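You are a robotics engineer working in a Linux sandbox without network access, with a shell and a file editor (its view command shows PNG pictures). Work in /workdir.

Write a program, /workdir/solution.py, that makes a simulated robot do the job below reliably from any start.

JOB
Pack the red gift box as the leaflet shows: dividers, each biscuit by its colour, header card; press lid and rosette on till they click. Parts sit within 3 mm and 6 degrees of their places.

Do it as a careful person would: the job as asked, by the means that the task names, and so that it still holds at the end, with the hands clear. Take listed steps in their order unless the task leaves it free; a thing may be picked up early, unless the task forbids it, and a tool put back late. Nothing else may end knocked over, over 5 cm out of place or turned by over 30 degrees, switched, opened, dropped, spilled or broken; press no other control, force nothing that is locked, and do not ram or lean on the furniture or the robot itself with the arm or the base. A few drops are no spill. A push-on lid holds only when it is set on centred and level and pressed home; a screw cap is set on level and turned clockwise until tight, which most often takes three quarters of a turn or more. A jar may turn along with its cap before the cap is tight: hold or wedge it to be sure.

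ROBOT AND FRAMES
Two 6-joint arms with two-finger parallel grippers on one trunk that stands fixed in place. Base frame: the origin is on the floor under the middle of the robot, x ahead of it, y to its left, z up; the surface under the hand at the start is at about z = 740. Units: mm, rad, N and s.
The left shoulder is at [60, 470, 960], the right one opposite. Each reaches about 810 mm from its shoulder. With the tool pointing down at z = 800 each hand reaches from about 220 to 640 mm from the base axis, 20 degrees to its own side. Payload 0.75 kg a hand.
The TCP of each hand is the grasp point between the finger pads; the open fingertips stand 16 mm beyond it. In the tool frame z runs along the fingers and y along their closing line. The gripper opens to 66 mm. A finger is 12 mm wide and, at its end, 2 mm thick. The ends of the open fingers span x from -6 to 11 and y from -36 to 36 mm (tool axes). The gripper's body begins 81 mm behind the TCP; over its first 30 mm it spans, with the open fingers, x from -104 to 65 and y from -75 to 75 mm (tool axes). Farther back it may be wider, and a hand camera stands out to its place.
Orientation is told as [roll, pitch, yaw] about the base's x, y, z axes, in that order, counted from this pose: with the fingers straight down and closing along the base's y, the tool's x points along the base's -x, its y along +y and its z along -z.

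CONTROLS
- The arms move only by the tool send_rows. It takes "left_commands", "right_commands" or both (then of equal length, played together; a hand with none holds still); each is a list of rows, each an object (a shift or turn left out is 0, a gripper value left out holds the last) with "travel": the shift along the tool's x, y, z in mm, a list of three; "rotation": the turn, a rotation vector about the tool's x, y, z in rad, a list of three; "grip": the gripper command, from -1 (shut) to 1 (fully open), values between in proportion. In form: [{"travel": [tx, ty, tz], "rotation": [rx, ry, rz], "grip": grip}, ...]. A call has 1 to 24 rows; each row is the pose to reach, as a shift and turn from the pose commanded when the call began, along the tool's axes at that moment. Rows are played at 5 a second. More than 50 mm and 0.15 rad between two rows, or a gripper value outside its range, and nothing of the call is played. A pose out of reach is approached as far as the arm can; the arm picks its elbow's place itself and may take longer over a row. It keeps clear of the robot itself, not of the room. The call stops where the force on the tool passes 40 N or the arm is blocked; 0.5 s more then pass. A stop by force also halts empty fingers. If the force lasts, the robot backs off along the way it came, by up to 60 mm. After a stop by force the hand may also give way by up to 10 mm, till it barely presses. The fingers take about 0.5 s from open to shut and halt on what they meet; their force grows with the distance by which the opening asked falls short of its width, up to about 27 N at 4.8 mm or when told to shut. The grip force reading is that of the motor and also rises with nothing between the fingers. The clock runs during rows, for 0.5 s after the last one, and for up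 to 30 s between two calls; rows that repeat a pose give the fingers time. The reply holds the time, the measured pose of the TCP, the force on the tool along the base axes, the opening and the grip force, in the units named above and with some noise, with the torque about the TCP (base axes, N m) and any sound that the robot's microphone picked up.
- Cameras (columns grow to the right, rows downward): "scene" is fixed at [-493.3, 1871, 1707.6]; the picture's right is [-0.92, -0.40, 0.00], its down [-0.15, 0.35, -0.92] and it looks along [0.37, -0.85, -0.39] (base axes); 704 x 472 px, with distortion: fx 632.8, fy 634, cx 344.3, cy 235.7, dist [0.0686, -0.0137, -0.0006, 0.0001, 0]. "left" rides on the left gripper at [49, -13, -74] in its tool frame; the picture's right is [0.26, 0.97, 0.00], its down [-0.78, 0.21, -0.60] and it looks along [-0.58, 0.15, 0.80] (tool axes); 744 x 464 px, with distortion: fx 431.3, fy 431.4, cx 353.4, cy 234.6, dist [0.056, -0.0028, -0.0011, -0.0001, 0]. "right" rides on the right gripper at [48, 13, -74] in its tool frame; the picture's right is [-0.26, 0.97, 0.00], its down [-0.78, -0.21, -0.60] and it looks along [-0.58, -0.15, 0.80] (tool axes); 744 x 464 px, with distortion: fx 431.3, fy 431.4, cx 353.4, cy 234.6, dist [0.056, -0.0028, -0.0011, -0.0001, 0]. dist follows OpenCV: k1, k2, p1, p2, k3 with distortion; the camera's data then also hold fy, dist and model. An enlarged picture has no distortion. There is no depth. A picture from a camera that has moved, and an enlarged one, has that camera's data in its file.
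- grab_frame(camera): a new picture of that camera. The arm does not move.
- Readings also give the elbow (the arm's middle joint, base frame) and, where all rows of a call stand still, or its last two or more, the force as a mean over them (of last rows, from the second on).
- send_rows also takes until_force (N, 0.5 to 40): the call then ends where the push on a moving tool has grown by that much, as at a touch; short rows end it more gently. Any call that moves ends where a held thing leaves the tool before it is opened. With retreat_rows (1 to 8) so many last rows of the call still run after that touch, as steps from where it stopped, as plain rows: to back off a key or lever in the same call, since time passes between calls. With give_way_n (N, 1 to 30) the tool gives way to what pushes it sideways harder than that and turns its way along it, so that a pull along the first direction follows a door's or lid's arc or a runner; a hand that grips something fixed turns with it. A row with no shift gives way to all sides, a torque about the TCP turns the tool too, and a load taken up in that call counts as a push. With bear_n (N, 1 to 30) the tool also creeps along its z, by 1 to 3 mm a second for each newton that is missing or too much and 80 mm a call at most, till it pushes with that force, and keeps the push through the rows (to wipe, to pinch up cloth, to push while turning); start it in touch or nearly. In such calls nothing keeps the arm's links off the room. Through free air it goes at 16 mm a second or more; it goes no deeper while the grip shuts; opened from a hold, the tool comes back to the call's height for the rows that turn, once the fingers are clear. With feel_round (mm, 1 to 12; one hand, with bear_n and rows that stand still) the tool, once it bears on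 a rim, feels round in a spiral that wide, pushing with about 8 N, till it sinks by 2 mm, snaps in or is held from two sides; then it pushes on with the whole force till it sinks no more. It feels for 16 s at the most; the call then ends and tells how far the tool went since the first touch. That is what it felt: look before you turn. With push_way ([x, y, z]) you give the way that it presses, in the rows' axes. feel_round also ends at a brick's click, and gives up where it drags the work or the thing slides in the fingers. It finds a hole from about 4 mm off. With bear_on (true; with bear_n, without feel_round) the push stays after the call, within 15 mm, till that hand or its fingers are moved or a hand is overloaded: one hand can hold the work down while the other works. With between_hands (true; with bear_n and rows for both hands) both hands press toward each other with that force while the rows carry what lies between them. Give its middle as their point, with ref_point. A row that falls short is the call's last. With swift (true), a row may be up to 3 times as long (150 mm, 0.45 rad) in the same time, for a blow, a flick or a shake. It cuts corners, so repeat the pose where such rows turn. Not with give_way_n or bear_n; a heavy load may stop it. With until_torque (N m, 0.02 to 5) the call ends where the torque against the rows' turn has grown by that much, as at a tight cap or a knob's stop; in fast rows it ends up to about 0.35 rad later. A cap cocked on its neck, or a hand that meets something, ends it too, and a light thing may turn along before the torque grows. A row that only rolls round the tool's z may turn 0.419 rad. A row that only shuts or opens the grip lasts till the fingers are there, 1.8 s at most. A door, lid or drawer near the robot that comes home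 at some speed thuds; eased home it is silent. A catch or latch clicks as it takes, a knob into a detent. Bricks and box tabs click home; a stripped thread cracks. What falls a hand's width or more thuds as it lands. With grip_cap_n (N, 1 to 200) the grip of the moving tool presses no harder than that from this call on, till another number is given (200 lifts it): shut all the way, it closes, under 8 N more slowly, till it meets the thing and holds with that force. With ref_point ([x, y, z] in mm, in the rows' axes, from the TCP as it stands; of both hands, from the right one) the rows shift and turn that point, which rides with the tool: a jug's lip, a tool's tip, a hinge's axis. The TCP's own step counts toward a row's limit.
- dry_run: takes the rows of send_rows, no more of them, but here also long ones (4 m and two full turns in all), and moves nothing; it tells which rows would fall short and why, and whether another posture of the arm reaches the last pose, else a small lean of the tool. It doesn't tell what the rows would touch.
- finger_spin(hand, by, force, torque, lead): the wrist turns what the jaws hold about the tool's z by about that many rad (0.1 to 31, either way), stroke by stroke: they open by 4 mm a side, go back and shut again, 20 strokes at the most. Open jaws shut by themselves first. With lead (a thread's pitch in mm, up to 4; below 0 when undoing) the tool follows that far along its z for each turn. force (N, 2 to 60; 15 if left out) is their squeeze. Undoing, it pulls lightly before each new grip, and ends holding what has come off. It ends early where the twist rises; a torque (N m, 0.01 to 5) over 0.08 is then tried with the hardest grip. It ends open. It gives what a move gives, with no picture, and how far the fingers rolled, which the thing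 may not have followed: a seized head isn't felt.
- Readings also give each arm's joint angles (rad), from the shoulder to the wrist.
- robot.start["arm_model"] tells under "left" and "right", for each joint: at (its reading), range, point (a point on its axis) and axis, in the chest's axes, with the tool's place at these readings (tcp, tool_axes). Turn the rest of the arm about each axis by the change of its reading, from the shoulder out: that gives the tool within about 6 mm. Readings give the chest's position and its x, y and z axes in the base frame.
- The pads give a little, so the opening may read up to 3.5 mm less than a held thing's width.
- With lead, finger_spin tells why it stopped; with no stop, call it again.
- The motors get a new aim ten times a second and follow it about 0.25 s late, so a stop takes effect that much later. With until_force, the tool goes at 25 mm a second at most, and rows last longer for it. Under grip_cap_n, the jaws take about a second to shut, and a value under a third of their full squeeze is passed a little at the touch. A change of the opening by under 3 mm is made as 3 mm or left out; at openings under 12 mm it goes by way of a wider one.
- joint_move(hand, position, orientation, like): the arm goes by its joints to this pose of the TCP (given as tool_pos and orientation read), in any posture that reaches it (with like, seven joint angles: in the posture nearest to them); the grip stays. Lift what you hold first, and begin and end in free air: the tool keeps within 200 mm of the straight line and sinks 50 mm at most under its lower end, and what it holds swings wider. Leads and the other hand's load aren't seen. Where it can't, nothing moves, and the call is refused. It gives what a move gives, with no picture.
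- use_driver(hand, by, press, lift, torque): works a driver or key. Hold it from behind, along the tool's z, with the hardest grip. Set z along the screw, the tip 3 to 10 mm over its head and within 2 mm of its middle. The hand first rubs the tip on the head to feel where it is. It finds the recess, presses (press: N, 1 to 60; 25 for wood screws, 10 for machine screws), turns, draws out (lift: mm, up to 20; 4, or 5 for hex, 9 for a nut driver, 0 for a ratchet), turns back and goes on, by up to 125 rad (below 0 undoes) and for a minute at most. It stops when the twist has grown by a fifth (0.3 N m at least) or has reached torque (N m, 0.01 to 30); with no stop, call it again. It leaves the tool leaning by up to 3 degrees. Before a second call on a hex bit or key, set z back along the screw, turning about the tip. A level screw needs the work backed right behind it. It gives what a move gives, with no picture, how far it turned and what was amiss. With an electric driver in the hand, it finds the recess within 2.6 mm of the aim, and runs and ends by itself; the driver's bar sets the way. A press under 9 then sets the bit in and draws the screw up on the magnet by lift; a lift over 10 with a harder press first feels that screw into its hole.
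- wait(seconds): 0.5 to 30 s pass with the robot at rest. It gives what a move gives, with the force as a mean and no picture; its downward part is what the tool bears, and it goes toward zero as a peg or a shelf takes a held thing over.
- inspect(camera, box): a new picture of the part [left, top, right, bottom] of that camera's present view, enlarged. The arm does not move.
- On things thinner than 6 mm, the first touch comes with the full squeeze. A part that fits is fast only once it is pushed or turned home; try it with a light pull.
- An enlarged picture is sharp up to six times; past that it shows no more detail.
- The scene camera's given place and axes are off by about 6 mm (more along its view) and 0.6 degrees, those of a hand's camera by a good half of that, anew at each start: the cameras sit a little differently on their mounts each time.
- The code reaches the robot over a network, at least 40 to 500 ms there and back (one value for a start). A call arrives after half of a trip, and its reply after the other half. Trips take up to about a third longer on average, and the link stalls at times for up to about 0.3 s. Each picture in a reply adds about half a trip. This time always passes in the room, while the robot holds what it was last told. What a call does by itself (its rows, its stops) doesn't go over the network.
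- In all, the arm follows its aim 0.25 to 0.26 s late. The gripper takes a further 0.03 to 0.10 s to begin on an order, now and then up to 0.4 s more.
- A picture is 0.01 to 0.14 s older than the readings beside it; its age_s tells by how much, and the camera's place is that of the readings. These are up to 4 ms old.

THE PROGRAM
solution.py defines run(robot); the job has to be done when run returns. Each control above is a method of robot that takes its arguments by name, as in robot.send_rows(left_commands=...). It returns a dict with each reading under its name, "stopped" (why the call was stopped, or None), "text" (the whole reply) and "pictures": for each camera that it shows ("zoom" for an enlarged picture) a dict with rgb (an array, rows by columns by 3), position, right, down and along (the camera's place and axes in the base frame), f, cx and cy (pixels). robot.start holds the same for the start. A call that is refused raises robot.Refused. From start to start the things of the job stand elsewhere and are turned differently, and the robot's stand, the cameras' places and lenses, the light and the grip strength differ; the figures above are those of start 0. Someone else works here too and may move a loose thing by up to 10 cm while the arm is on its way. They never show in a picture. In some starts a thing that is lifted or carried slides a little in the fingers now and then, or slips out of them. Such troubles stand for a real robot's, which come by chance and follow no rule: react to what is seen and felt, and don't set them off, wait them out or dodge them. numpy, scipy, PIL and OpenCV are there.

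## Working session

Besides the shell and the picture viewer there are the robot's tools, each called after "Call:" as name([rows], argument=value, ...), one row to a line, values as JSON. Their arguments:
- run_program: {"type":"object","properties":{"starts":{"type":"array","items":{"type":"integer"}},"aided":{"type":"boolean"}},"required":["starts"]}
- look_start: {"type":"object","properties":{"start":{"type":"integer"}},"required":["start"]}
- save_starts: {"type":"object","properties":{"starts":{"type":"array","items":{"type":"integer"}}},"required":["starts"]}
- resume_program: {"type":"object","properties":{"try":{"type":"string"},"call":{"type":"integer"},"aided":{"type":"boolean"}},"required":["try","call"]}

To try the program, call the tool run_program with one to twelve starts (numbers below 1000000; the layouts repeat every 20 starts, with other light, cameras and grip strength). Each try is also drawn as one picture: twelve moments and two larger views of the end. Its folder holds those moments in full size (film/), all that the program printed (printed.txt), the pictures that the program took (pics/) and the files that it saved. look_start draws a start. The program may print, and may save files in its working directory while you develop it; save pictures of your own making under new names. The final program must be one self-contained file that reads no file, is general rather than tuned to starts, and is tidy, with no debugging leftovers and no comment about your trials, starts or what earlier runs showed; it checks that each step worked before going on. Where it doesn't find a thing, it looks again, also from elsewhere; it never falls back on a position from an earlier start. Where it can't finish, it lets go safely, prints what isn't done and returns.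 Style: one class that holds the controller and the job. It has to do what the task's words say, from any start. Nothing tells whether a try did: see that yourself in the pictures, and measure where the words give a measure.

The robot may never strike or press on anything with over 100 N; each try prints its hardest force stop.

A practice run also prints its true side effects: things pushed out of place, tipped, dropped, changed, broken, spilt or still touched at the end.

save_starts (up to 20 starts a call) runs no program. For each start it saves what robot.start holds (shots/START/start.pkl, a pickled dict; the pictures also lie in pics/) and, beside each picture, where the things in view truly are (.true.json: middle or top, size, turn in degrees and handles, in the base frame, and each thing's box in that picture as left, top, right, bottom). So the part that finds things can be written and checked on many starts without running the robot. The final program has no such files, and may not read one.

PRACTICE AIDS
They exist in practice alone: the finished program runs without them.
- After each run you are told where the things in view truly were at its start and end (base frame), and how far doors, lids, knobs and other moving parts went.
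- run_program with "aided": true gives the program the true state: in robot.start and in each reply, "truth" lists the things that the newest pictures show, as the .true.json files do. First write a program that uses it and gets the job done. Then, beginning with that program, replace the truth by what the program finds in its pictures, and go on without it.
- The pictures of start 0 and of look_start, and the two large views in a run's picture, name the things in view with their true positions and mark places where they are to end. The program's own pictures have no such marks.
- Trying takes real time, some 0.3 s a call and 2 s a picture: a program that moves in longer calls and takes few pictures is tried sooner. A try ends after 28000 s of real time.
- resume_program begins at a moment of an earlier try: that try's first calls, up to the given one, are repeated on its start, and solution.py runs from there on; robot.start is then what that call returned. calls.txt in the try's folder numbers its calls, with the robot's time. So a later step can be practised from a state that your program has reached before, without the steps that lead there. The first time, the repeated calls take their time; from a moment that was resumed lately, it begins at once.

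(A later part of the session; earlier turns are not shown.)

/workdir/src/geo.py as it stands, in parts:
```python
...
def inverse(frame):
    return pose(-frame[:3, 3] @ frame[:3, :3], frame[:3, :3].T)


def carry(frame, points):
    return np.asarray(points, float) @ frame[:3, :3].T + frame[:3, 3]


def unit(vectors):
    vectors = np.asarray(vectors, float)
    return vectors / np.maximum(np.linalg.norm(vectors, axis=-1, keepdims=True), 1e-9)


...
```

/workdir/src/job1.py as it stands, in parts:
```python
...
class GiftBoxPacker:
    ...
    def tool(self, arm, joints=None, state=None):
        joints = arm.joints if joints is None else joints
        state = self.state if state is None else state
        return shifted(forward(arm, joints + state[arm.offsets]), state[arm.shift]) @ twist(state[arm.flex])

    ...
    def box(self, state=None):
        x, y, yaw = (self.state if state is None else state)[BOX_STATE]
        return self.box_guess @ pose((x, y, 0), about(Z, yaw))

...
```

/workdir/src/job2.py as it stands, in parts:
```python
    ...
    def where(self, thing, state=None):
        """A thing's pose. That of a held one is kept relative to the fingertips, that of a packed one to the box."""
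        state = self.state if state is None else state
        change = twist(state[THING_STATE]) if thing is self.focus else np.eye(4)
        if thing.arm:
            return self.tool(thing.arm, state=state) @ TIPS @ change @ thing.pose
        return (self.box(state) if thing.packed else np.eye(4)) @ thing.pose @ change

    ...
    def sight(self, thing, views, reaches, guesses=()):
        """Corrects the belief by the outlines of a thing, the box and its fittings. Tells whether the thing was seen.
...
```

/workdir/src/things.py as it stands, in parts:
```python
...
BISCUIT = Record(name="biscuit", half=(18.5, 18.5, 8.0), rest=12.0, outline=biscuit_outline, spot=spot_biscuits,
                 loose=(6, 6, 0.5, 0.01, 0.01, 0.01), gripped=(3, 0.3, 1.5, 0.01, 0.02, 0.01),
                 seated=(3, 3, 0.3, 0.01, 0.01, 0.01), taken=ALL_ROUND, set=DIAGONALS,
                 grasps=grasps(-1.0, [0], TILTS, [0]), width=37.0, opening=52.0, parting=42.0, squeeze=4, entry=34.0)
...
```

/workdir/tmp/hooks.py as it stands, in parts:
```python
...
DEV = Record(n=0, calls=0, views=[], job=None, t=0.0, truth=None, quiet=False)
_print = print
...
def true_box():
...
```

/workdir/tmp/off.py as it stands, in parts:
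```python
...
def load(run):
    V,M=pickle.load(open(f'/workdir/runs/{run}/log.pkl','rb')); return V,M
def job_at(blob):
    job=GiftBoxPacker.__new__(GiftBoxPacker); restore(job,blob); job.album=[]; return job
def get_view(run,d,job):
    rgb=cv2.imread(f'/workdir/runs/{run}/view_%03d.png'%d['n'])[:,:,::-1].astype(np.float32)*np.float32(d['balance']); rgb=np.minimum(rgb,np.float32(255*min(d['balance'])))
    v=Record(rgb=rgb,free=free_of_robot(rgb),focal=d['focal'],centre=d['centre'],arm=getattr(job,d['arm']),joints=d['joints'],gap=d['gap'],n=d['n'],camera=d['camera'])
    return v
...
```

```bash
cd /workdir && ls runs | tail -12 && ls runs/029_start20 | head -30 && cat tmp/rep.py tmp/bis.py tmp/off.py tmp/mg.py tmp/sub.py && python tmp/bis.py 029 | cut -c1-220
```

```text
021_start3
022_start3
023_start3
024_start3
025_start3
026_start3
027_start3
028_start3
029_start20
029_start22
029_start26
029_start27
calls.txt
dev.txt
film
film.png
fit_000.jpg
fit_001.jpg
fit_002.jpg
fit_003.jpg
fit_004.jpg
fit_005.jpg
fit_006.jpg
fit_007.jpg
fit_008.jpg
fit_009.jpg
fit_010.jpg
fit_011.jpg
fit_012.jpg
fit_013.jpg
fit_014.jpg
fit_015.jpg
fit_016.jpg
fit_017.jpg
fit_018.jpg
fit_019.jpg
fit_020.jpg
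fit_021.jpg
fit_022.jpg
fit_023.jpg
fit_024.jpg
fit_025.jpg
import sys,glob,re
for pat in sys.argv[1:]:
  for d in sorted(glob.glob('/workdir/runs/%s*'%pat)):
    try: L=open(d+'/dev.txt').read().splitlines()
    except: continue
    print('##',d.split('/')[-1],L[-1]); o=[]; step=0
    for l in L:
        if l.startswith('== mark step'): step=int(l.split()[2][4:])+1
        if 'LEFT' in l:
            m=re.search(r'LEFT (\w+).*?(True|False) \[(.*?) \|(.*?)\](.*)',l); v=[float(x) for x in m[3].split()]; t=m[5].split()[-1] if m[5].strip() else ''
            o.append('%s%s%.1f%s'%(m[1][:2],':' if m[2]=='True' else '?',sum(x*x for x in v)**.5,'/'+t if t else ''))
        elif 'SINKS' in l and 'False' in l: o.append('x')
        elif l.startswith(('Trouble','Not done')) or 'Error' in l or 'stopped:' in l and 'heard: snap' not in l: o.append('\n  <%d %s>'%(step,l.strip()[:130]))
        elif l.startswith('box'): o.append('S')
    print(' '.join(o))
import sys,glob,re
for pat in sys.argv[1:]:
  for d in sorted(glob.glob('/workdir/runs/%s*'%pat)):
    L=open(d+'/dev.txt').read().splitlines()
    for i,l in enumerate(L):
        if l.startswith('PICK'): pk=l
        if 'LEFT' in l and l.split()[1] in('brown','pink','green','white'):
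            sg=[x for x in L[i-8:i-1] if 'sight' in x][-1]; st=[x for x in L[i-8:i] if 'settle' in x][-1]; sl=[x for x in L[i-9:i-2] if 'slide' in x][-1]
            print(d[-2:],pk.split()[3][0],re.search('tilt (\S+)',pk)[1],re.search('gap (\S+)',sl)[1],'z',re.search(r'in box \[(.*?) \|',sg)[1].split()[2],'yaw',re.search(r'in box \[.*?\|(.*?)\]',sg)[1].split()[2],'hand',re.search(r'in hand \[(.*?) \|',sg)[1],'|',st.split('|')[0].strip()[7:],'|',re.sub(r'\|.*?\]',']',l.strip()[5:]),re.search(r'v\d+ \S+',L[i-1])[0])
# offline helpers: load a dev run
import subprocess,glob,json
_p=['geo','vis','things','arm']+sorted(f[13:-3] for f in glob.glob('/workdir/src/job*.py'))
exec(compile(''.join(open(f'/workdir/src/{p}.py').read() for p in _p)+open('/workdir/tmp/hooks.py').read(),'lib','exec'))
_d=open('/workdir/tmp/dev.py').read()
exec(_d[_d.index('def sheet'):_d.index('def views_of')]); exec(_d[_d.index('def ortho'):_d.index('def box_model')])
def load(run):
    V,M=pickle.load(open(f'/workdir/runs/{run}/log.pkl','rb')); return V,M
def job_at(blob):
    job=GiftBoxPacker.__new__(GiftBoxPacker); restore(job,blob); job.album=[]; return job
def get_view(run,d,job):
    rgb=cv2.imread(f'/workdir/runs/{run}/view_%03d.png'%d['n'])[:,:,::-1].astype(np.float32)*np.float32(d['balance']); rgb=np.minimum(rgb,np.float32(255*min(d['balance'])))
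    v=Record(rgb=rgb,free=free_of_robot(rgb),focal=d['focal'],centre=d['centre'],arm=getattr(job,d['arm']),joints=d['joints'],gap=d['gap'],n=d['n'],camera=d['camera'])
    return v
def move_to(job,v):
    r={}
    for a in job.arms:
        T=forward(a,v.joints if a is v.arm else a.joints); r[a.name+'_tool_pos']=T[:3,3]; r[a.name+'_orientation']=Rotation.from_matrix(T[:3,:3]@DOWN).as_euler('xyz'); r[a.name+'_finger_gap']=v.gap if a is v.arm else a.gap
    job.take(r); v.camera=job.camera(v)
def album(run,first=4):
    V,M=load(run); job=job_at(V[4]['state']); out=[]; seen={'left':0,'right':0}; q=DEV.quiet; DEV.quiet=True
    for d in V[4:]:
        v=get_view(run,d,job); move_to(job,v)
        if d['n']==4: job.box_guess=spot_box([v])[0]
        seen[d['arm']]+=job.sight_box(v,(25,16,10,6,3,1.5,1) if seen[d['arm']]<3 else (12,8,4,2,1)); v.camera=job.camera(v); out.append(v)
    st=job.state.copy()
    for a in job.arms: st[a.flex]=0
    for v in out: v.camera=job.camera(v,st)
    DEV.quiet=q
    return job,[v for v in out if v.n>=first],V
def up(im): return np.clip(im,0,255).astype(np.uint8).transpose(1,0,2)[::-1,::-1,::-1].copy()
import sys,cv2,numpy as np,os
# mg.py cols width rundir n1 n2 ... (fit overlay if there is one; prefix v for the plain view)
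cols,w,run=int(sys.argv[1]),int(sys.argv[2]),sys.argv[3]; o=[]
for a in sys.argv[4:]:
    plain=a[0]=='v'; a=a.lstrip('v'); r=[int(x) for x in a.split('-')]
    for n in range(r[0],r[-1]+1):
        f='runs/%s/fit_%03d.jpg'%(run,n)
        if os.path.exists(f) and not plain: im=cv2.imread(f)
        else:
            im=cv2.imread('runs/%s/view_%03d.png'%(run,n))
            if im is None: continue
            im=im[::-1,::-1]
        im=cv2.resize(im,(w,int(w*.62)),interpolation=cv2.INTER_AREA); cv2.putText(im,str(n),(4,16),0,0.55,(255,128,0),2); o.append(im)
while len(o)%cols: o.append(o[0]*0)
cv2.imwrite('tmp/a.jpg',np.vstack([np.hstack(o[i:i+cols]) for i in range(0,len(o),cols)]),[1,88])
def sub(f,a,b,n=1):
    s=open(f).read(); assert s.count(a)>=1,(f,a); open(f,'w').write(s.replace(a,b) if n==0 else s.replace(a,b,n))
def cut(f,a,b,new):
    s=open(f).read(); i=s.index(a); j=s.index(b,i+1) if b else len(s); open(f,'w').write(s[:i]+new+s[j:])
20 l 0.00 36.2 z 37.4 yaw -45.1 hand 0.9 -0.4 -1.6 | 1 True [0.2 0.0 0.7 | brown True [1.3 -0.7 0.0 ] TRUE [1.6 -1.6 0.0] 2.3 v85 47/60
20 l 0.15 36.0 z 29.7 yaw -45.0 hand 1.2 -0.3 -1.2 | 1 True [0.3 -0.2 -0.7 | pink True [1.7 -3.1 -0.1 ] TRUE [1.7 -1.9 0.0] 2.5 v89 17/19
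26 l 0.30 36.6 z 33.8 yaw -45.4 hand 1.3 -0.5 -0.6 | 1 True [0.2 -0.1 0.0 | brown True [-0.4 0.4 0.1 ] TRUE [-0.8 -0.2 0.0] 0.8 v132 25/50
26 l 0.45 36.0 z 38.2 yaw -44.8 hand 3.4 -0.1 -4.7 | 6 True [-0.5 -0.5 -1.1 | pink True [2.0 -3.1 -0.1 ] TRUE [-0.1 47.4 0.0] 47.4 v136 35/40
26 r 0.15 36.3 z 33.3 yaw 45.1 hand -0.7 0.0 1.6 | 5 True [-0.5 -0.1 0.3 | green True [2.3 1.4 0.2 ] TRUE [2.2 0.7 0.0] 2.3 v143 42/32
26 r 0.00 35.6 z 28.9 yaw 45.1 hand -0.3 -0.1 0.0 | 7 False [-1.5 -1.2 -7.7 | white True [-0.4 2.7 -0.1 ] TRUE [0.9 0.1 0.0] 0.9 v166 26/53
26 r 0.60 36.0 z 32.1 yaw 44.9 hand 2.7 -0.2 -5.7 | 7 True [-1.0 0.6 0.6 | pink True [1.5 2.2 -0.1 ] TRUE [-2.3 1.8 0.0] 2.9 v170 31/31
26 l 0.60 35.6 z 33.8 yaw -45.1 hand 1.3 -0.7 -1.4 | 7 True [-0.8 -0.1 0.3 | green True [3.1 -1.7 0.1 ] TRUE [0.7 -0.6 0.0] 0.9 v174 22/17
26 r 0.30 36.0 z 29.0 yaw 45.0 hand -0.3 0.6 1.9 | 1 True [0.2 0.5 -0.1 | white True [0.3 0.2 0.0 ] TRUE [-0.6 0.6 0.0] 0.9 v181 28/43
26 r 0.15 35.6 z 31.8 yaw 44.9 hand -1.2 0.3 2.2 | 7 False [1.1 0.4 -0.6 | brown True [3.0 1.5 0.2 ] TRUE [4.1 2.4 0.0] 4.8 v188 36/56/workdir/tmp/bis.py:9: SyntaxWarning: invalid escape sequence '\S'
  print(d[-2:],pk.split()[3][0],re.search('tilt (\S+)',pk)[1],re.search('gap (\S+)',sl)[1],'z',re.search(r'in box \[(.*?) \|',sg)[1].split()[2],'yaw',re.search(r'in box \[.*?\|(.*?)\]',sg)[1].split()[2],'hand',re.search(r'in hand \[(.*?) \|',sg)[1],'|',st.split('|')[0].strip()[7:],'|',re.sub(r'\|.*?\]',']',l.strip()[5:]),re.search(r'v\d+ \S+',L[i-1])[0])
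/workdir/tmp/bis.py:9: SyntaxWarning: invalid escape sequence '\S'
  print(d[-2:],pk.split()[3][0],re.search('tilt (\S+)',pk)[1],re.search('gap (\S+)',sl)[1],'z',re.search(r'in box \[(.*?) \|',sg)[1].split()[2],'yaw',re.search(r'in box \[.*?\|(.*?)\]',sg)[1].split()[2],'hand',re.search(r'in hand \[(.*?) \|',sg)[1],'|',st.split('|')[0].strip()[7:],'|',re.sub(r'\|.*?\]',']',l.strip()[5:]),re.search(r'v\d+ \S+',L[i-1])[0])
```

View /workdir/start0/pics/000_scene.png

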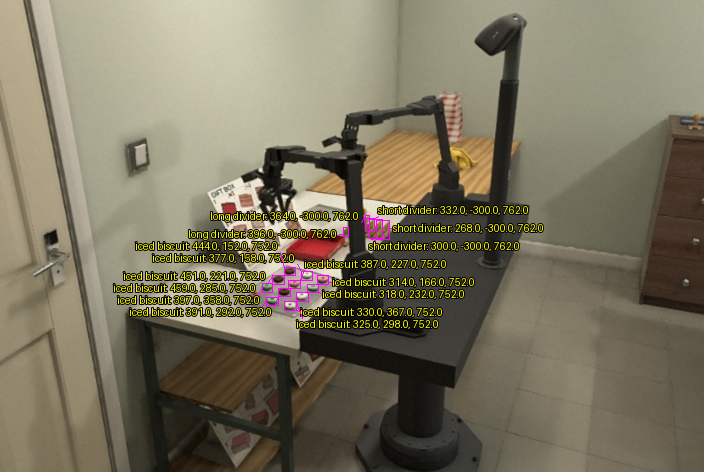

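```bash
cd /workdir && python tmp/mg.py 3 620 029_start26 186-188 v186 v187 v188 && grep -n -A22 'PICK biscuit brown right' runs/029_start26/dev.txt | cut -c1-200
```

```text
410:PICK biscuit brown right cost 1.9 at [349.83  31.8 ] offset 0.0 tilt 0.15 call 689 view 185
411-   sight True v185 55/55 rest 39/42 s3 97% in box [-187.2 84.7 11.6 | -0.2 -0.1 60.8] 
412-   slide True [-1.5 -0.7 -1.0 | -0.3 0.3 0.1] [ -6. -13.  -1.] gap 52.1 call 695
413-   settle 1 True [-0.6 0.7 -0.4 | 0.1 0.0 -0.1]
414-   slide True [1.2 0.3 -1.3 | 0.0 -0.1 -0.0] [ 7. 11. -0.] gap 52.1 call 697
415-   settle 3 True [-0.3 -0.0 -0.7 | -0.2 0.1 -0.1]
416-   slide True [0.6 0.9 -3.4 | -0.2 0.2 0.0] [ 9. 14. -1.] gap 35.6 call 702
417-   sight True v186 43/57 rest 42/84 s11 71% in box [1.6 -71.8 56.9 | -0.5 -0.4 44.9] in hand [-0.9 0.4 1.8 | 0.4 -0.2 -0.1]
418-   slide True [0.7 -0.0 2.2 | -0.2 -0.0 -0.0] [-13.  -8.  -1.] gap 35.6 call 705
419-   settle 0 True [0.7 -0.0 2.2 | -0.2 -0.0 -0.0]
420-   slide True [-1.4 -1.4 -1.3 | -0.0 0.2 -0.0] [-7. -4. -0.] gap 35.6 call 706
421-   sight True v187 26/38 rest 35/77 s4 72% in box [-0.8 -73.3 31.8 | 0.0 0.3 44.9] in hand [-1.2 0.3 2.2 | 0.4 -0.2 -0.1]
422-   settle 7 False [1.1 0.4 -0.6 | 0.7 -1.1 -0.1]
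423-   slide True [-0.3 -0.1 -5.5 | -0.3 0.5 -0.1] [ 8.  5. -1.] gap 41.9 call 716
424-   sight True v188 36/56 rest 89/146 s5 57% in box [3.0 -70.0 12.2 | -0.1 -0.3 45.0] 
425-   LEFT brown True [3.0 1.5 0.2 | 0.0 -0.3 0.0] TRUE [4.1 2.4 0.0] 4.8
426-== mark step12 call 718 t 1342 view 189 cpu 143
427-box [534.95 -56.62] leaflet [121.5  112.41] 0
428-long (559 -57 -1) long (511 -56 179) short(534 -105 -91) short(535 -58 -91) short(536 -9 -91) brown(488 16 -46) green(489 -78 44) pink(490 -35 -46) pink(537 17 44) brown(537 -127 44) white(486 -12
429-box [535.08 -56.48] leaflet [121.43 112.22] 0
430-long (559 -57 -1) long (511 -56 179) short(534 -104 -91) short(535 -58 -91) short(536 -9 -91) brown(488 16 -46) green(489 -78 44) pink(490 -35 -46) pink(538 17 44) brown(537 -127 44) white(486 -12
431-box [534.85 -56.83] leaflet [121.75 112.46] 0
432-long (559 -57 -1) long (511 -57 179) short(534 -105 -91) short(535 -58 -91) short(535 -10 -91) brown(488 16 -46) green(489 -79 44) pink(489 -36 -46) pink(537 17 44) brown(537 -127 44) white(486 -1
```

View /workdir/tmp/a.jpg

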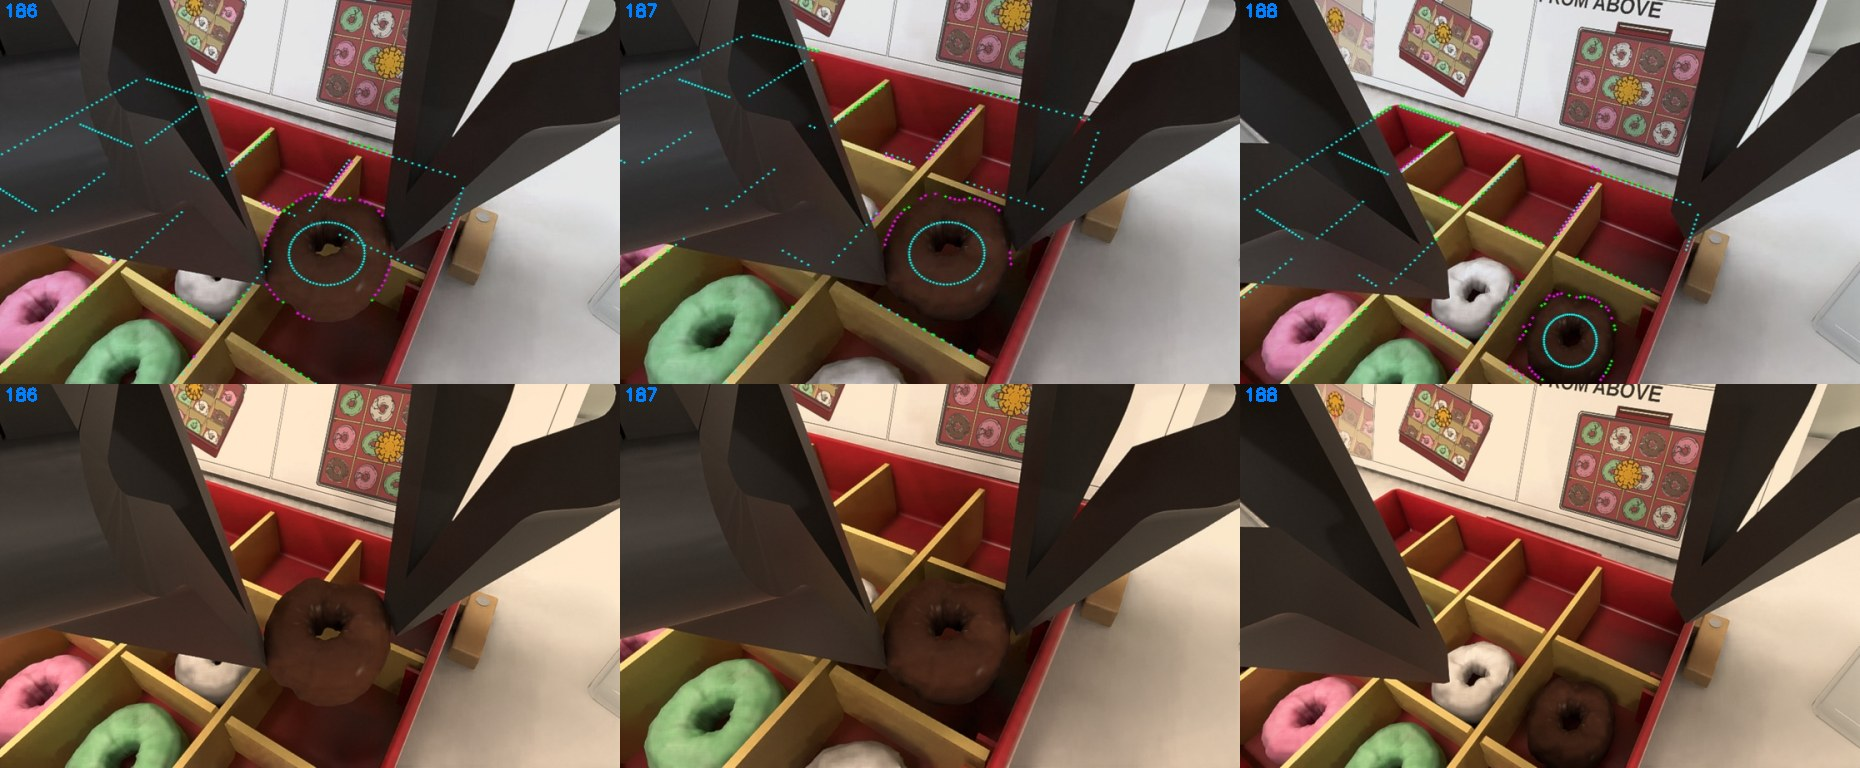

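```bash
cd /workdir && cat > tmp/b2.py <<'E'
import sys
exec(open('/workdir/tmp/off.py').read())
for run in sys.argv[1:]:
    V,M=load(run)
    for i,d in enumerate(V[:-1]):
        job=job_at(V[i+1]['state']); j0=job_at(d['state'])
        t0=j0.focus
        if t0 is None or t0.kind is not BISCUIT or not (t0.arm or t0.packed): continue
        DEV.job=j0; DEV.truth=V[i+1]['truth'] if 0 else d['truth']
        DEV.quiet=True
        v=get_view(run,d,j0); pre=(inverse(j0.box())@j0.where(t0))[:3,3]
        _p=print; print=lambda *a,**k:None
        ok=j0.sight(t0,[v],(6,3,1.5,.8)); print=_p
        T,B,e=true_box()
        est=(inverse(B)@j0.where(t0))[:3,3]
        C=[carry(inverse(B),t['centre']) for t in T if 'biscuit' in t['name']]
        c=min(C,key=lambda c:np.linalg.norm(c-est))
        D=[t for t in T if 'divider' in t['name']]
        if e is None: continue
        c=c-np.r_[e,0]; fw=-j0.tool(v.arm)[:3,0]; fw=unit(fw*(1,1,0)); Rr=np.array([fw,np.cross(Z,fw),Z])
        cell=np.r_[np.round(est[0]/47.7)*47.7,(np.floor(est[1]/47.7)+.5)*47.7,12]
        _print(run[-2:],d['n'],d['arm'][0],t0.colour.ljust(5),'held' if t0.arm else 'LIES',ok,'pre-true',Rr@(pre-c),'est-true',Rr@(est-c),'true-cell',Rr@(c-cell),len(D),'tilt %.2f'%np.arccos(-j0.tool(v.arm)[2,2]))
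E
python tmp/b2.py 029_start20 029_start26
```

```text
20 83 l brown held True pre-true [ 1.33  0.06 -0.08] est-true [-1.21  0.26  0.91] true-cell [-0.57 -1.56 47.  ] 5 tilt 0.00
20 84 l brown held True pre-true [-0.84  0.72  1.47] est-true [-1.7   0.68  2.36] true-cell [ 1.55 -0.85 23.  ] 5 tilt 0.01
20 85 l brown LIES True pre-true [-2.27  0.02  0.  ] est-true [-0.84  0.47  0.03] true-cell [ 2.27 -0.02  0.  ] 5 tilt 0.02
20 87 l pink  held True pre-true [0.43 0.81 1.13] est-true [-1.48 -0.25  1.98] true-cell [ 0.45 -2.4  47.  ] 5 tilt 0.15
20 88 l pink  held True pre-true [-0.15 -0.08  1.44] est-true [-1.01  0.45  1.81] true-cell [-0.26 -0.29 16.  ] 5 tilt 0.14
20 89 l pink  LIES True pre-true [-2.54  0.19  0.  ] est-true [ 0.79 -0.8  -0.05] true-cell [ 2.54 -0.19  0.  ] 5 tilt 0.15
26 130 l brown held True pre-true [ 0.93 -0.26  0.1 ] est-true [-0.6   0.07 -0.25] true-cell [-1.02 -1.   47.  ] 5 tilt 0.31
26 131 l brown held True pre-true [-0.85  0.88 -0.42] est-true [-0.3   0.12 -0.12] true-cell [ 0.38 -1.1  22.  ] 5 tilt 0.28
26 132 l brown LIES True pre-true [0.41 0.73 0.  ] est-true [-0.16  0.78  0.07] true-cell [-0.41 -0.73  0.  ] 5 tilt 0.27
26 134 l pink  held True pre-true [ 36.52 -30.93  46.58] est-true [ 32.54 -30.34  49.01] true-cell [-34.54  32.62   0.  ] 5 tilt 0.46
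26 135 l pink  held True pre-true [ 35.73 -32.01  25.79] est-true [ 35.42 -31.38  26.25] true-cell [-34.36  32.84   0.  ] 5 tilt 0.41
26 136 l pink  LIES True pre-true [ 33.6  -33.48   0.  ] est-true [ 37.23 -34.28  -0.08] true-cell [-33.6   33.48   0.  ] 5 tilt 0.39
26 137 l pink  LIES True pre-true [ 42.09 -28.3   -0.08] est-true [ 42.12 -28.46  -0.18] true-cell [-38.38  28.07   0.  ] 5 tilt 0.15
26 138 r pink  LIES True pre-true [-39.7  -31.4   -0.08] est-true [-39.72 -30.65   0.25] true-cell [38.34 27.94  0.  ] 5 tilt 0.01
26 141 r green held True pre-true [-1.8   1.23  2.32] est-true [-0.16  1.19  0.88] true-cell [ 2.17 -0.62 42.  ] 5 tilt 0.16
26 142 r green held True pre-true [-0.29  0.91  1.67] est-true [-1.42  0.29  2.3 ] true-cell [ 0.06 -1.38 19.  ] 5 tilt 0.15
26 143 r green LIES True pre-true [-2.03  1.05  0.  ] est-true [0.6  0.39 0.18] true-cell [ 2.03 -1.05  0.  ] 5 tilt 0.16
26 164 r white held True pre-true [-0.21  1.45  0.67] est-true [-1.88  1.02  0.71] true-cell [-0.37 -1.56 42.  ] 5 tilt 0.00
26 165 r white held True pre-true [-1.91  1.88  0.5 ] est-true [-2.09  1.53  0.87] true-cell [-1.11 -0.87 16.  ] 5 tilt 0.02
26 166 r white LIES True pre-true [-0.75  0.52  0.  ] est-true [ 0.79  2.76 -0.06] true-cell [ 0.75 -0.52  0.  ] 5 tilt 0.01
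26 168 r pink  held True pre-true [ 3.14  0.48 -1.3 ] est-true [-2.38 -0.98  3.21] true-cell [-4.49 -0.12 47.  ] 5 tilt 0.59
26 169 r pink  held True pre-true [-1.16 -0.66  1.33] est-true [-2.53 -0.55  2.13] true-cell [-0.2  -0.01 18.  ] 5 tilt 0.55
26 170 r pink  LIES True pre-true [ 0.37 -2.88  0.  ] est-true [ 3.01 -2.33 -0.05] true-cell [-0.37  2.88  0.  ] 5 tilt 0.56
26 172 l green held True pre-true [ 1.57 -0.61  0.12] est-true [-0.58 -0.9   1.54] true-cell [-3.55  1.43 42.  ] 5 tilt 0.59
26 173 l green held True pre-true [-1.51 -2.09  1.44] est-true [-1.59 -0.76  1.81] true-cell [ 0.83  1.68 20.  ] 5 tilt 0.57
26 174 l green LIES True pre-true [-0.94 -0.05  0.  ] est-true [2.43 0.94 0.05] true-cell [0.94 0.05 0.  ] 5 tilt 0.57
26 175 l green LIES True pre-true [2.24 1.27 0.05] est-true [2.23 1.03 0.06] true-cell [0.95 0.22 0.  ] 5 tilt 0.15
26 176 r green LIES True pre-true [ 0.51 -2.53  0.05] est-true [ 0.69 -1.72  0.48] true-cell [-0.1  -0.96  0.  ] 5 tilt 0.01
26 179 r white held True pre-true [-2.81 -0.08  0.98] est-true [-0.43 -0.15  0.56] true-cell [ 3.09  1.27 43.  ] 5 tilt 0.30
26 180 r white held True pre-true [-0.73  0.55  0.34] est-true [ 1.52  0.06 -0.55] true-cell [-0.4  -0.93 17.  ] 5 tilt 0.28
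26 181 r white LIES True pre-true [ 0.02 -0.91  0.  ] est-true [ 0.36 -0.95  0.03] true-cell [-0.02  0.91  0.  ] 5 tilt 0.27
26 182 l white LIES True pre-true [0.89 0.5  0.03] est-true [1.01 0.2  0.29] true-cell [-0.9  -0.15  0.  ] 5 tilt 0.15
26 183 r white LIES True pre-true [ 0.2  -1.    0.03] est-true [ 0.14 -0.97  0.  ] true-cell [0.13 0.9  0.  ] 5 tilt 0.01
26 186 r brown held True pre-true [-3.43  0.13  1.58] est-true [-2.8   0.37  0.92] true-cell [ 3.77 -1.72 44.  ] 5 tilt 0.15
26 187 r brown held True pre-true [-2.95  0.35  0.74] est-true [-2.67 -0.25 -0.18] true-cell [ 0.9  -0.38 20.  ] 5 tilt 0.14
26 188 r brown LIES True pre-true [-4.64  1.14  0.  ] est-true [-1.45  0.18  0.19] true-cell [ 4.64 -1.14  0.  ] 5 tilt 0.16
26 189 l brown LIES True pre-true [ 0.04 -1.42  0.19] est-true [ 0.24 -1.7   0.75] true-cell [0.46 4.72 0.  ] 5 tilt 0.15
26 190 r brown LIES False pre-true [-1.35  0.38  0.2 ] est-true [-1.35  0.38  0.2 ] true-cell [ 4.32 -1.88  0.  ] 5 tilt 0.00
26 191 l brown LIES True pre-true [ 0.69 -1.18  0.2 ] est-true [ 0.98 -1.3   0.81] true-cell [-1.65  4.34  0.  ] 5 tilt 0.15
26 192 l brown LIES False pre-true [ 0.41 -1.32  0.2 ] est-true [ 0.41 -1.32  0.2 ] true-cell [-0.67  4.62  0.  ] 5 tilt 0.14
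26 193 l brown LIES False pre-true [-0.27 -1.32  0.2 ] est-true [-0.27 -1.32  0.2 ] true-cell [1.67 4.32 0.  ] 5 tilt 0.14
26 194 l brown LIES False pre-true [-0.84 -1.05  0.2 ] est-true [-0.84 -1.05  0.2 ] true-cell [3.45 3.08 0.  ] 5 tilt 0.16
26 195 l brown LIES False pre-true [-0.66 -1.18  0.2 ] est-true [-0.66 -1.18  0.2 ] true-cell [2.9  3.61 0.  ] 5 tilt 0.15
26 196 l brown LIES False pre-true [-0.06 -1.35  0.2 ] est-true [-0.06 -1.35  0.2 ] true-cell [0.97 4.53 0.  ] 5 tilt 0.15
26 197 r brown LIES True pre-true [-1.34 -0.03  0.2 ] est-true [-1.31  0.    0.1 ] true-cell [ 4.57 -0.68  0.  ] 5 tilt 0.16
26 198 r brown LIES True pre-true [-1.37 -0.29  0.2 ] est-true [-1.34 -0.21  0.12] true-cell [4.67 0.29 0.  ] 5 tilt 0.14
26 199 r brown LIES False pre-true [-0.98 -0.92  0.2 ] est-true [-0.98 -0.92  0.2 ] true-cell [3.85 2.56 0.  ] 5 tilt 0.14
26 200 r brown LIES False pre-true [-0.45 -1.27  0.2 ] est-true [-0.45 -1.27  0.2 ] true-cell [2.26 4.03 0.  ] 5 tilt 0.15
26 201 r brown LIES False pre-true [-0.65 -1.18  0.2 ] est-true [-0.65 -1.18  0.2 ] true-cell [2.89 3.61 0.  ] 5 tilt 0.15
26 202 r brown LIES False pre-true [-1.11 -0.76  0.2 ] est-true [-1.11 -0.76  0.2 ] true-cell [4.2  1.93 0.  ] 5 tilt 0.15
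```

```bash
cd /workdir && for d in runs/029_* runs/022_start3; do echo $d $(stat -c %y $d/view_000.png | cut -c12-19) $(stat -c %y $d/log.pkl | cut -c12-19) $(tail -1 $d/dev.txt) $(tail -1 $d/calls.txt | cut -c1-60); done; nproc; du -sh runs; df -h . | tail -1; grep '== mark' runs/029_start26/dev.txt; ps aux --sort=-%cpu | head -5 | cut -c1-200
```

```text
runs/029_start20 23:20:08 23:27:22 calls 312 views 92 cpu 43 312 576.9 s send_rows
runs/029_start22 23:20:06 23:20:32 calls 28 views 10 cpu 3 28 39.7 s send_rows
runs/029_start26 23:20:09 23:45:51 calls 1059 views 329 cpu 228 1059 1986.8 s send_rows
runs/029_start27 23:20:08 23:32:45 calls 559 views 191 cpu 97 559 972.2 s send_rows
runs/022_start3 22:41:09 22:45:30 calls 528 views 33 cpu 33 528 920.9 s send_rows
2
1.8G	runs
/dev/vda        252G  4.0G   78G   5% /
== mark surveyed call 63 t 115 view 27 cpu 13
== mark step0 call 99 t 176 view 38 cpu 16
== mark step1 call 252 t 434 view 94 cpu 41
== mark step2 call 295 t 506 view 105 cpu 45
== mark step3 call 333 t 588 view 118 cpu 71
== mark step4 call 364 t 638 view 129 cpu 75
== mark step5 call 386 t 680 view 133 cpu 77
== mark step6 call 412 t 725 view 137 cpu 79
== mark step7 call 461 t 823 view 144 cpu 93
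== mark step8 call 562 t 1045 view 167 cpu 119
== mark step9 call 593 t 1097 view 171 cpu 121
== mark step10 call 625 t 1156 view 175 cpu 124
== mark step11 call 668 t 1240 view 182 cpu 132
== mark step12 call 718 t 1342 view 189 cpu 143
USER       PID %CPU %MEM    VSZ   RSS TTY      STAT START   TIME COMMAND
agent     5472  6.2  0.0   5856  3136 ?        S    23:57   0:00 bash /dev/fd/3
root         1  0.5  0.3  66224 13492 ?        S<Ll 20:21   1:06 /process_api --firecracker-init --addr 0.0.0.0:2024 --max-ws-buffer-size 32768 --block-local-connections --log-vsock-port 5002 --contro
root       443  0.4  0.0      0     0 ?        I    20:21   0:58 [kdamond.0]
```

```bash
cd /workdir && sed -n 1,75p runs/029_start26/dev.txt | cut -c1-170
```

```text
   fit calibrate_camera<prepare v0 171/176 rest 0/0 s1 97%
   fit calibrate_camera<prepare v2 155/176 rest 0/0 s2 88%
   fit sight_box<find_box v4 106/123 rest 0/0 s1 82%
   fit sight_box<calibrate_arm v5 100/108 rest 0/0 s1 91%
   fit sight_box<calibrate_arm v6 96/105 rest 0/0 s7 92%
   fit sight_box<calibrate_arm v7 101/103 rest 0/0 s3 98%
   fit sight_box<calibrate_arm v8 103/113 rest 0/0 s1 84%
   fit sight_box<calibrate_arm v9 90/95 rest 0/0 s2 94%
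   fit sight_box<calibrate_arm v10 71/77 rest 0/0 s2 89%
   fit sight_box<calibrate_arm v11 79/86 rest 0/0 s4 87%
   fit sight_box<calibrate_arm v12 114/121 rest 0/0 s5 91%
   fit sight_box<calibrate_arm v13 107/128 rest 0/0 s1 77%
   fit sight_box<calibrate_arm v14 93/103 rest 0/0 s6 88%
box [538.33 -57.6 ] leaflet [119.26 112.14] -0
long (484 -303 0) short(393 -302 0) short(361 -302 0) lid(636 -333 -23) roset(388 -447 0) card(281 -595 -2) brown(470 253 0) green(480 319 0) brown(526 178 0) pink(548 30
== mark surveyed call 63 t 115 view 27 cpu 13
PICK long divider None right cost 2.9 at [ 484.25 -302.75] offset -62.0 tilt 0.30 call 63 view 27
   sight True v27 48/69 rest 168/198 s6 71% in box [-45.6 -244.7 22.0 | 0.0 0.0 -0.1] 
   slide True [-1.1 0.6 0.1 | 0.1 0.2 0.3] [-7. -0.  0.] gap 13.5 call 68
   settle 4 True [0.3 -1.0 0.2 | -0.0 -0.1 -0.1]
   slide True [-0.4 0.8 -0.1 | 0.0 -0.0 0.0] [-3.  1.  0.] gap 13.5 call 73
   settle 2 True [0.3 -0.1 -0.1 | 0.0 -0.3 -0.0]
   slide True [-1.1 -0.5 -4.2 | -0.2 0.4 0.3] [ 4.  1. -3.] gap 1.3 call 77
   sight True v28 133/157 rest 104/156 s7 84% in box [25.0 1.3 64.1 | -0.2 -0.6 -0.2] in hand [0.5 -0.7 1.5 | 0.6 0.0 0.2]
   slide True [0.6 -0.8 -0.1 | 0.0 -0.2 -0.1] [ 8.  4. -1.] gap 1.3 call 82
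   settle 0 True [0.6 -0.8 -0.1 | 0.0 -0.2 -0.1]
   sight True v30 113/162 rest 93/152 s2 67% in box [24.4 -1.1 55.0 | 0.2 -0.1 -0.0] in hand [0.6 -0.7 1.4 | 0.5 -0.2 0.2]
   settle 1 True [0.4 0.1 -0.4 | 0.1 -0.4 0.1]
   slide True [-0.0 -0.2 0.8 | -0.1 -0.0 0.2] [-1.  0.  0.] gap 1.3 call 86
   slide True [0.1 -0.0 2.3 | 0.0 -0.1 0.2] [1. 1. 1.] gap 1.3 call 87
   slide True [-0.1 -0.9 0.4 | -0.1 0.2 0.0] [ 8.  4. -1.] gap 1.3 call 88
   sight True v32 143/161 rest 116/142 s8 63% in box [24.1 -0.9 39.2 | 0.2 2.0 -0.0] in hand [0.8 -0.1 0.8 | -1.4 -0.5 0.6]
   SINKS (31, 27, 20) True
   slide True [-1.0 -0.8 -5.8 | -0.2 0.5 0.1] [ 0.  1. -3.] gap 1.3 call 91
   slide True [0.7 0.7 1.0 | 0.0 -0.2 0.0] [0. 1. 0.] gap 1.3 call 92
   sight True v34 61/66 rest 120/127 s5 94% in box [23.3 0.4 19.5 | -0.2 -0.3 -0.1] in hand [0.8 -0.2 0.6 | -1.3 -0.4 0.7]
   SINKS (8, 0) True
   slide True [-1.4 -0.9 -7.0 | -0.3 0.5 0.1] [-4. -3. -2.] gap 13.2 call 96
   sight True v36 136/145 rest 157/173 s2 94% in box [24.1 -0.0 19.1 | -0.2 0.5 -0.0] 
   LEFT long divider True [0.3 -0.0 1.1 | -0.2 0.5 -0.0] 
== mark step0 call 99 t 176 view 38 cpu 16
box [534.62 -59.24] leaflet [123.36 113.35] -0
long (559 -59 -0) long (450 -303 0) short(419 -310 0) short(389 -302 -1) short(357 -302 0) lid(630 -334 -22) roset(382 -446 0) card(368 -58 0) brown(467 254 0) brown(510 
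PICK long divider None right cost 1.6 at [ 449.75 -302.75] offset -24.0 tilt 0.15 call 127 view 50
   sight True v50 32/58 rest 54/103 s2 57% in box [-79.8 -243.3 22.0 | 0.0 0.0 -0.3] 
   slide True [0.6 -0.1 0.2 | 0.0 -0.0 -0.0] [ 1. -1.  0.] gap 13.5 call 132
   settle 0 True [0.6 -0.1 0.2 | 0.0 -0.0 -0.0]
   slide True [1.2 0.9 -0.8 | 0.1 -0.1 0.1] [ 7.  1. -0.] gap 13.5 call 133
   settle 1 True [0.5 0.3 -0.8 | 0.0 0.1 0.0]
   slide True [-1.1 -0.5 -2.7 | -0.1 0.5 -0.1] [-1. -0. -2.] gap 1.3 call 136
   sight True v51 91/101 rest 135/196 s16 89% in box [-23.9 -0.4 62.9 | 0.2 0.7 0.6] in hand [1.1 0.6 -0.7 | -1.0 -0.5 -0.3]
   slide True [0.1 0.0 -1.7 | -0.1 0.0 -0.1] [9. 8. 1.] gap 1.3 call 142
   settle 0 True [0.1 0.0 -1.7 | -0.1 0.0 -0.1]
   sight True v53 89/104 rest 139/193 s9 84% in box [-23.8 -0.3 53.2 | 0.1 0.4 0.1] in hand [1.6 0.7 -0.7 | -1.4 -0.7 -0.4]
   settle 0 True [0.2 -0.3 -1.8 | 0.1 0.4 0.1]
   slide True [0.8 0.7 3.2 | 0.3 -0.1 0.1] [-16. -13.  -1.] gap 1.3 call 145
   slide True [-0.2 -1.1 1.2 | -0.0 -0.0 0.0] [-14. -11.  -0.] gap 1.3 call 146
   slide True [2.1 0.7 6.5 | 0.4 -0.5 -0.0] [-7. -6.  1.] gap 1.3 call 147
   sight True v55 65/83 rest 145/193 s3 79% in box [-21.8 0.2 44.7 | 0.5 -0.5 0.5] in hand [2.0 0.9 -0.8 | -1.5 -0.9 -0.7]
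   SINKS (31, 27, 20) False
   slide True [-2.8 -2.0 -7.2 | -0.5 0.6 -0.1] [-8. -6. -4.] gap 1.3 call 150
   sight True v57 91/104 rest 128/195 s4 86% in box [-26.6 -1.6 55.7 | -0.5 0.9 -0.4] in hand [1.8 0.8 -0.9 | -1.8 -1.0 -0.4]
   slide True [-1.4 -1.3 -2.8 | -0.4 0.2 0.1] [-10.  -9.  -2.] gap 1.3 call 153
   settle 4 True [-0.8 -0.7 1.8 | 0.1 -0.2 0.1]
   sight True v59 89/104 rest 128/195 s8 84% in box [-24.4 -0.4 56.6 | 0.1 -0.1 0.0] in hand [2.0 0.8 -0.8 | -1.8 -1.0 -0.4]
   settle 0 True [-0.6 -0.4 1.5 | 0.1 -0.1 0.0]
   slide True [0.1 0.1 3.1 | 0.1 -0.2 -0.0] [-1.  1. -0.] gap 1.3 call 160
   slide True [-0.2 -0.7 1.4 | -0.0 0.0 -0.1] [-2. -3.  1.] gap 1.3 call 161
   slide True [0.2 -0.2 4.0 | 0.1 -0.0 -0.1] [-4. -3.  0.] gap 1.3 call 162
   sight True v61 63/113 rest 143/188 s4 52% in box [-23.2 -0.4 41.9 | 1.3 -1.1 -0.0] in hand [2.4 0.6 -0.6 | -0.8 -2.2 -0.7]
   SINKS (31, 27, 20) True
   slide True [1.5 0.1 5.0 | 0.4 -0.2 -0.1] [9. 6. 3.] gap 1.3 call 165
   slide True [1.8 0.3 9.2 | 0.5 -0.5 -0.1] [-20. -16.   2.] gap 1.3 call 166
   SINKS (8, 0) False
   slide True [-1.2 -0.3 -0.1 | -0.2 0.2 -0.1] [-13. -10.  -2.] gap 1.3 call 167
```

```bash
cd /workdir && python tmp/rep.py 029 02[2-8] | cut -c1-260; sed -n 76,125p runs/029_start26/dev.txt | cut -c1-150
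```

```text
## 029_start20 calls 312 views 92 cpu 43
S lo:0.9 lo:0.6 sh:1.9/0.2 sh:2.2/0.3 sh:0.6/0.3 br:1.5/2.3 pi:3.5/2.5 
  <7 Trouble: the left arm cannot reach along its way> 
  <7 Trouble: the left arm cannot reach along its way> 
  <7 call 307 send_rows stopped: stopped in row 7 (left hand): the force on the tool changed by as much as was asked; the commanded pos> 
  <7 Not done: green biscuit, white biscuit, pink biscuit, green biscuit, white biscuit, brown biscuit, green biscuit, white biscuit, b>
## 029_start22 calls 28 views 10 cpu 3

  <0 Trouble: the right camera does not show its fingers> 
  <0 Not done: long divider, long divider, short divider, short divider, short divider, brown biscuit, pink biscuit, green biscuit, whi>
## 029_start26 calls 1059 views 329 cpu 228
S lo:1.1 S x x 
  <1 Trouble: the right arm cannot reach along its way> 
  <1 Trouble: the right arm cannot reach its goal> x x x lo:0.9 sh:0.9/0.3 
  <3 Trouble: the short divider is not seen in the hand> sh:1.8/0.8 sh:0.6/0.6 br:0.6/0.8 pi:3.7/47.4 gr:2.7/2.3 
  <8 Trouble: the biscuit is not where it was> S 
  <8 Trouble: the biscuit is not where it was> S 
  <8 Trouble: the biscuit is not where it was> S 
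  <8 Trouble: the biscuit is not where it was> S 
  <8 Trouble: the right arm finds no clear way> wh:2.7/0.9 pi:2.7/2.9 gr:3.5/0.9 wh:0.4/0.9 br:3.4/4.8 S S S S S S S S S S 
  <13 Trouble: no biscuit could be brought to its place> 
  <13 Not done: green biscuit, white biscuit, brown biscuit, pink biscuit, card, lid, rosette>
## 029_start27 calls 559 views 191 cpu 97
S x lo:1.0 lo:0.7 sh:1.1/0.0 sh:1.1/0.8 sh:0.6/0.2 
  <4 Trouble: the right arm cannot reach along its way> x 
  <4 Trouble: the right arm cannot reach along its way> 
  <4 Trouble: the short divider is not where it was> S S 
  <4 Trouble: the short divider is not between the fingers> S S S 
  <4 Trouble: the short divider is not between the fingers> S S S S 
  <4 Trouble: no short divider could be brought to its place> 
  <4 Not done: short divider, brown biscuit, pink biscuit, green biscuit, white biscuit, pink biscuit, green biscuit, white biscuit, br>
## 022_start3 calls 528 views 33 cpu 33
S 
  <11 RuntimeError('the right arm cannot reach along its way')>
## 023_start3 calls 667 views 35 cpu 16

  <0 call 467 send_rows stopped: stopped in row 4 (left hand): the held thing left the tool; the commanded pose is now the measured one> 
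  <0 call 480 send_rows stopped: stopped in row 4 (left hand): the held thing left the tool; the commanded pose is now the measured one> 
  <0 call 490 send_rows stopped: stopped in row 4 (left hand): the held thing left the tool; the commanded pose is now the measured one> 
  <0 call 500 send_rows stopped: stopped in row 4 (left hand): the held thing left the tool; the commanded pose is now the measured one> 
  <0 call 509 send_rows stopped: stopped in row 4 (left hand): the held thing left the tool; the commanded pose is now the measured one> 
  <0 call 523 send_rows stopped: stopped in row 3 (left hand): the held thing left the tool; the commanded pose is now the measured one> 
  <0 call 537 send_rows stopped: stopped in row 4 (left hand): the held thing left the tool; the commanded pose is now the measured one> 
  <0 call 546 send_rows stopped: stopped in row 4 (left hand): the held thing left the tool; the commanded pose is now the measured one> 
  <0 call 557 send_rows stopped: stopped in row 3 (left hand): the held thing left the tool; the commanded pose is now the measured one> 
  <0 call 566 send_rows stopped: stopped in row 4 (left hand): the held thing left the tool; the commanded pose is now the measured one> 
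  <0 call 652 send_rows stopped: None | left joints allow a turn about the tool's z of: [2.967, -2.967] heard: crash>
## 024_start3 calls 561 views 24 cpu 5

## 025_start3 calls 538 views 2 cpu 10

  <0 RuntimeError('the right arm finds no clear way')>
## 026_start3 calls 586 views 17 cpu 10

## 027_start3 calls 616 views 18 cpu 6

## 028_start3 calls 740 views 62 cpu 42
S S S S 
  <0 RuntimeError('no rosette was found within reach')>
   sight True v63 85/103 rest 123/195 s15 80% in box [-24.3 0.7 67.0 | 8.0 0.3 0.5] in hand [1.2 1.1 -4.8 | -1.3 -10.5 -1.0]
Trouble: the right arm cannot reach along its way
   slide True [-0.9 -0.9 -4.4 | -0.1 0.4 0.1] [12.  9. -1.] gap 1.3 call 170
Trouble: the right arm cannot reach its goal
   slide True [-0.0 -0.4 -3.4 | -0.1 0.0 0.1] [ 1.  1. -2.] gap 1.3 call 171
   slide True [-0.8 0.0 0.3 | -0.0 0.2 -0.1] [ 1.  1. -0.] gap 1.3 call 173
   settle 0 True [-0.8 0.0 0.3 | -0.0 0.2 -0.1]
   slide True [1.4 0.6 1.6 | 0.0 -0.3 0.3] [ 8.  1. -1.] gap 1.3 call 174
   slide True [-1.0 -1.1 -1.7 | -0.1 0.1 -0.2] [ 2.  0. -3.] gap 13.2 call 176
PICK long divider None right cost 1.9 at [ 449.75 -302.75] offset 24.0 tilt 0.15 call 176 view 65
   sight True v65 38/40 rest 31/39 s5 98% in box [-75.8 -243.7 22.0 | 0.0 0.0 -0.1] 
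   slide True [-1.4 -0.3 0.1 | -0.1 0.2 0.2] [-8. -3.  0.] gap 12.9 call 181
   settle 1 True [-1.0 -0.1 0.4 | -0.1 0.1 0.2]
   slide True [0.1 0.1 0.9 | 0.1 -0.1 -0.0] [ 3.  1. -1.] gap 12.9 call 183
   settle 0 True [0.1 0.1 0.9 | 0.1 -0.1 -0.0]
   slide True [-1.2 -0.5 -2.6 | 0.0 0.1 0.1] [-0. -0. -3.] gap 1.3 call 185
   sight True v66 55/104 rest 119/213 s16 45% in box [-21.1 -2.3 63.8 | -1.1 -0.2 -179.5] in hand [-1.5 -0.6 1.2 | 1.1 -0.2 -0.5]
   slide True [0.3 0.8 -2.7 | -0.1 0.0 0.1] [ 1.  1. -3.] gap 1.3 call 193
   settle 1 True [-0.2 0.7 -1.3 | -0.1 0.3 0.1]
   sight True v68 88/106 rest 139/207 s14 82% in box [-24.2 -0.1 53.4 | -1.0 0.2 -179.7] in hand [-2.1 -0.8 1.4 | 1.5 0.1 -0.7]
   settle 0 True [-0.0 -0.2 -1.6 | 0.1 0.6 0.3]
   slide True [-1.2 -0.9 -4.0 | -0.1 0.2 -0.0] [-10.  -7.  -4.] gap 1.3 call 197
   slide True [0.2 0.3 2.7 | 0.2 0.0 0.0] [ 5.  5. -1.] gap 1.3 call 198
   slide True [0.4 0.3 1.7 | 0.4 -0.3 -0.2] [15. 11. -0.] gap 1.3 call 199
   sight True v70 57/116 rest 163/217 s7 48% in box [-23.2 -0.1 40.1 | -1.6 -3.4 179.9] in hand [-1.8 -0.7 1.1 | 0.9 1.8 -0.6]
   SINKS (31, 27, 20) False
   slide True [-0.1 -0.3 0.8 | 0.1 -0.2 -0.1] [-4. -3. -2.] gap 1.3 call 202
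   sight True v72 70/106 rest 119/214 s2 61% in box [-23.9 -0.3 64.1 | -0.4 0.5 -179.8] in hand [-1.7 -0.9 1.1 | 1.4 2.0 -0.8]
   slide True [0.5 -0.4 2.3 | 0.1 0.1 -0.1] [ 0. -0. -0.] gap 1.3 call 205
   settle 0 True [0.5 -0.4 2.3 | 0.1 0.1 -0.1]
   sight True v74 90/107 rest 143/213 s6 83% in box [-23.1 -0.4 57.9 | 0.5 -0.9 179.7] in hand [-1.5 -0.8 0.4 | 1.6 2.4 -0.6]
   settle 6 True [-0.3 -0.2 -1.2 | -0.2 0.3 0.1]
   slide True [-1.3 -1.2 -2.4 | -0.2 0.3 -0.0] [-10.  -8.  -3.] gap 1.3 call 214
   slide True [-0.2 -0.3 0.2 | -0.1 -0.0 -0.1] [-11. -10.  -1.] gap 1.3 call 215
   slide True [0.4 0.5 1.0 | 0.4 -0.3 -0.3] [14. 10.  2.] gap 1.3 call 216
   sight True v76 61/114 rest 192/247 s9 52% in box [-22.9 0.2 39.9 | -2.1 -3.5 179.8] in hand [-1.2 -0.7 0.0 | 0.7 4.3 -0.7]
   SINKS (31, 27, 20) False
   slide True [0.7 1.8 3.2 | 0.2 -0.3 -0.0] [11.  9.  2.] gap 1.3 call 219
   sight True v78 63/101 rest 126/215 s6 57% in box [-23.3 1.5 66.4 | 0.5 -1.4 179.7] in hand [-1.2 -0.7 -0.7 | 1.4 5.0 -0.4]
   slide True [0.4 -0.1 -0.8 | 0.1 -0.1 -0.0] [ 3.  4. -1.] gap 1.3 call 222
   settle 0 True [0.4 -0.1 -0.8 | 0.1 -0.1 -0.0]
   sight True v80 93/103 rest 159/212 s7 89% in box [-23.2 0.1 54.9 | 0.2 -0.0 179.9] in hand [-0.9 -0.7 -0.9 | 1.6 4.9 -0.3]
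   settle 1 True [-0.3 0.2 0.5 | -0.1 0.3 0.1]
   slide True [-0.2 -0.4 -2.8 | -0.1 -0.0 0.1] [-7. -6. -3.] gap 1.3 call 226
   slide True [0.8 1.1 1.8 | 0.3 -0.3 0.0] [12.  9.  0.] gap 1.3 call 227
   slide True [0.3 0.1 1.8 | 0.2 -0.4 0.1] [-5. -4. -1.] gap 1.3 call 228
   sight True v82 63/114 rest 209/253 s5 53% in box [-23.4 -0.1 40.8 | -1.9 -3.1 179.7] in hand [-0.5 -0.5 -1.4 | 0.7 6.7 -0.1]
   SINKS (31, 27, 20) False
   slide True [-0.9 0.9 -2.3 | -0.1 0.1 -0.0] [ 8.  8. -1.] gap 1.3 call 231
   sight True v84 93/102 rest 151/214 s4 91% in box [-25.0 0.6 61.2 | 1.3 -0.6 179.9] in hand [-0.4 -0.5 -2.1 | 1.6 7.2 0.1]
```

```bash
cd /workdir && python tmp/mg.py 2 900 029_start26 53-56
```

```text
(no output)
```

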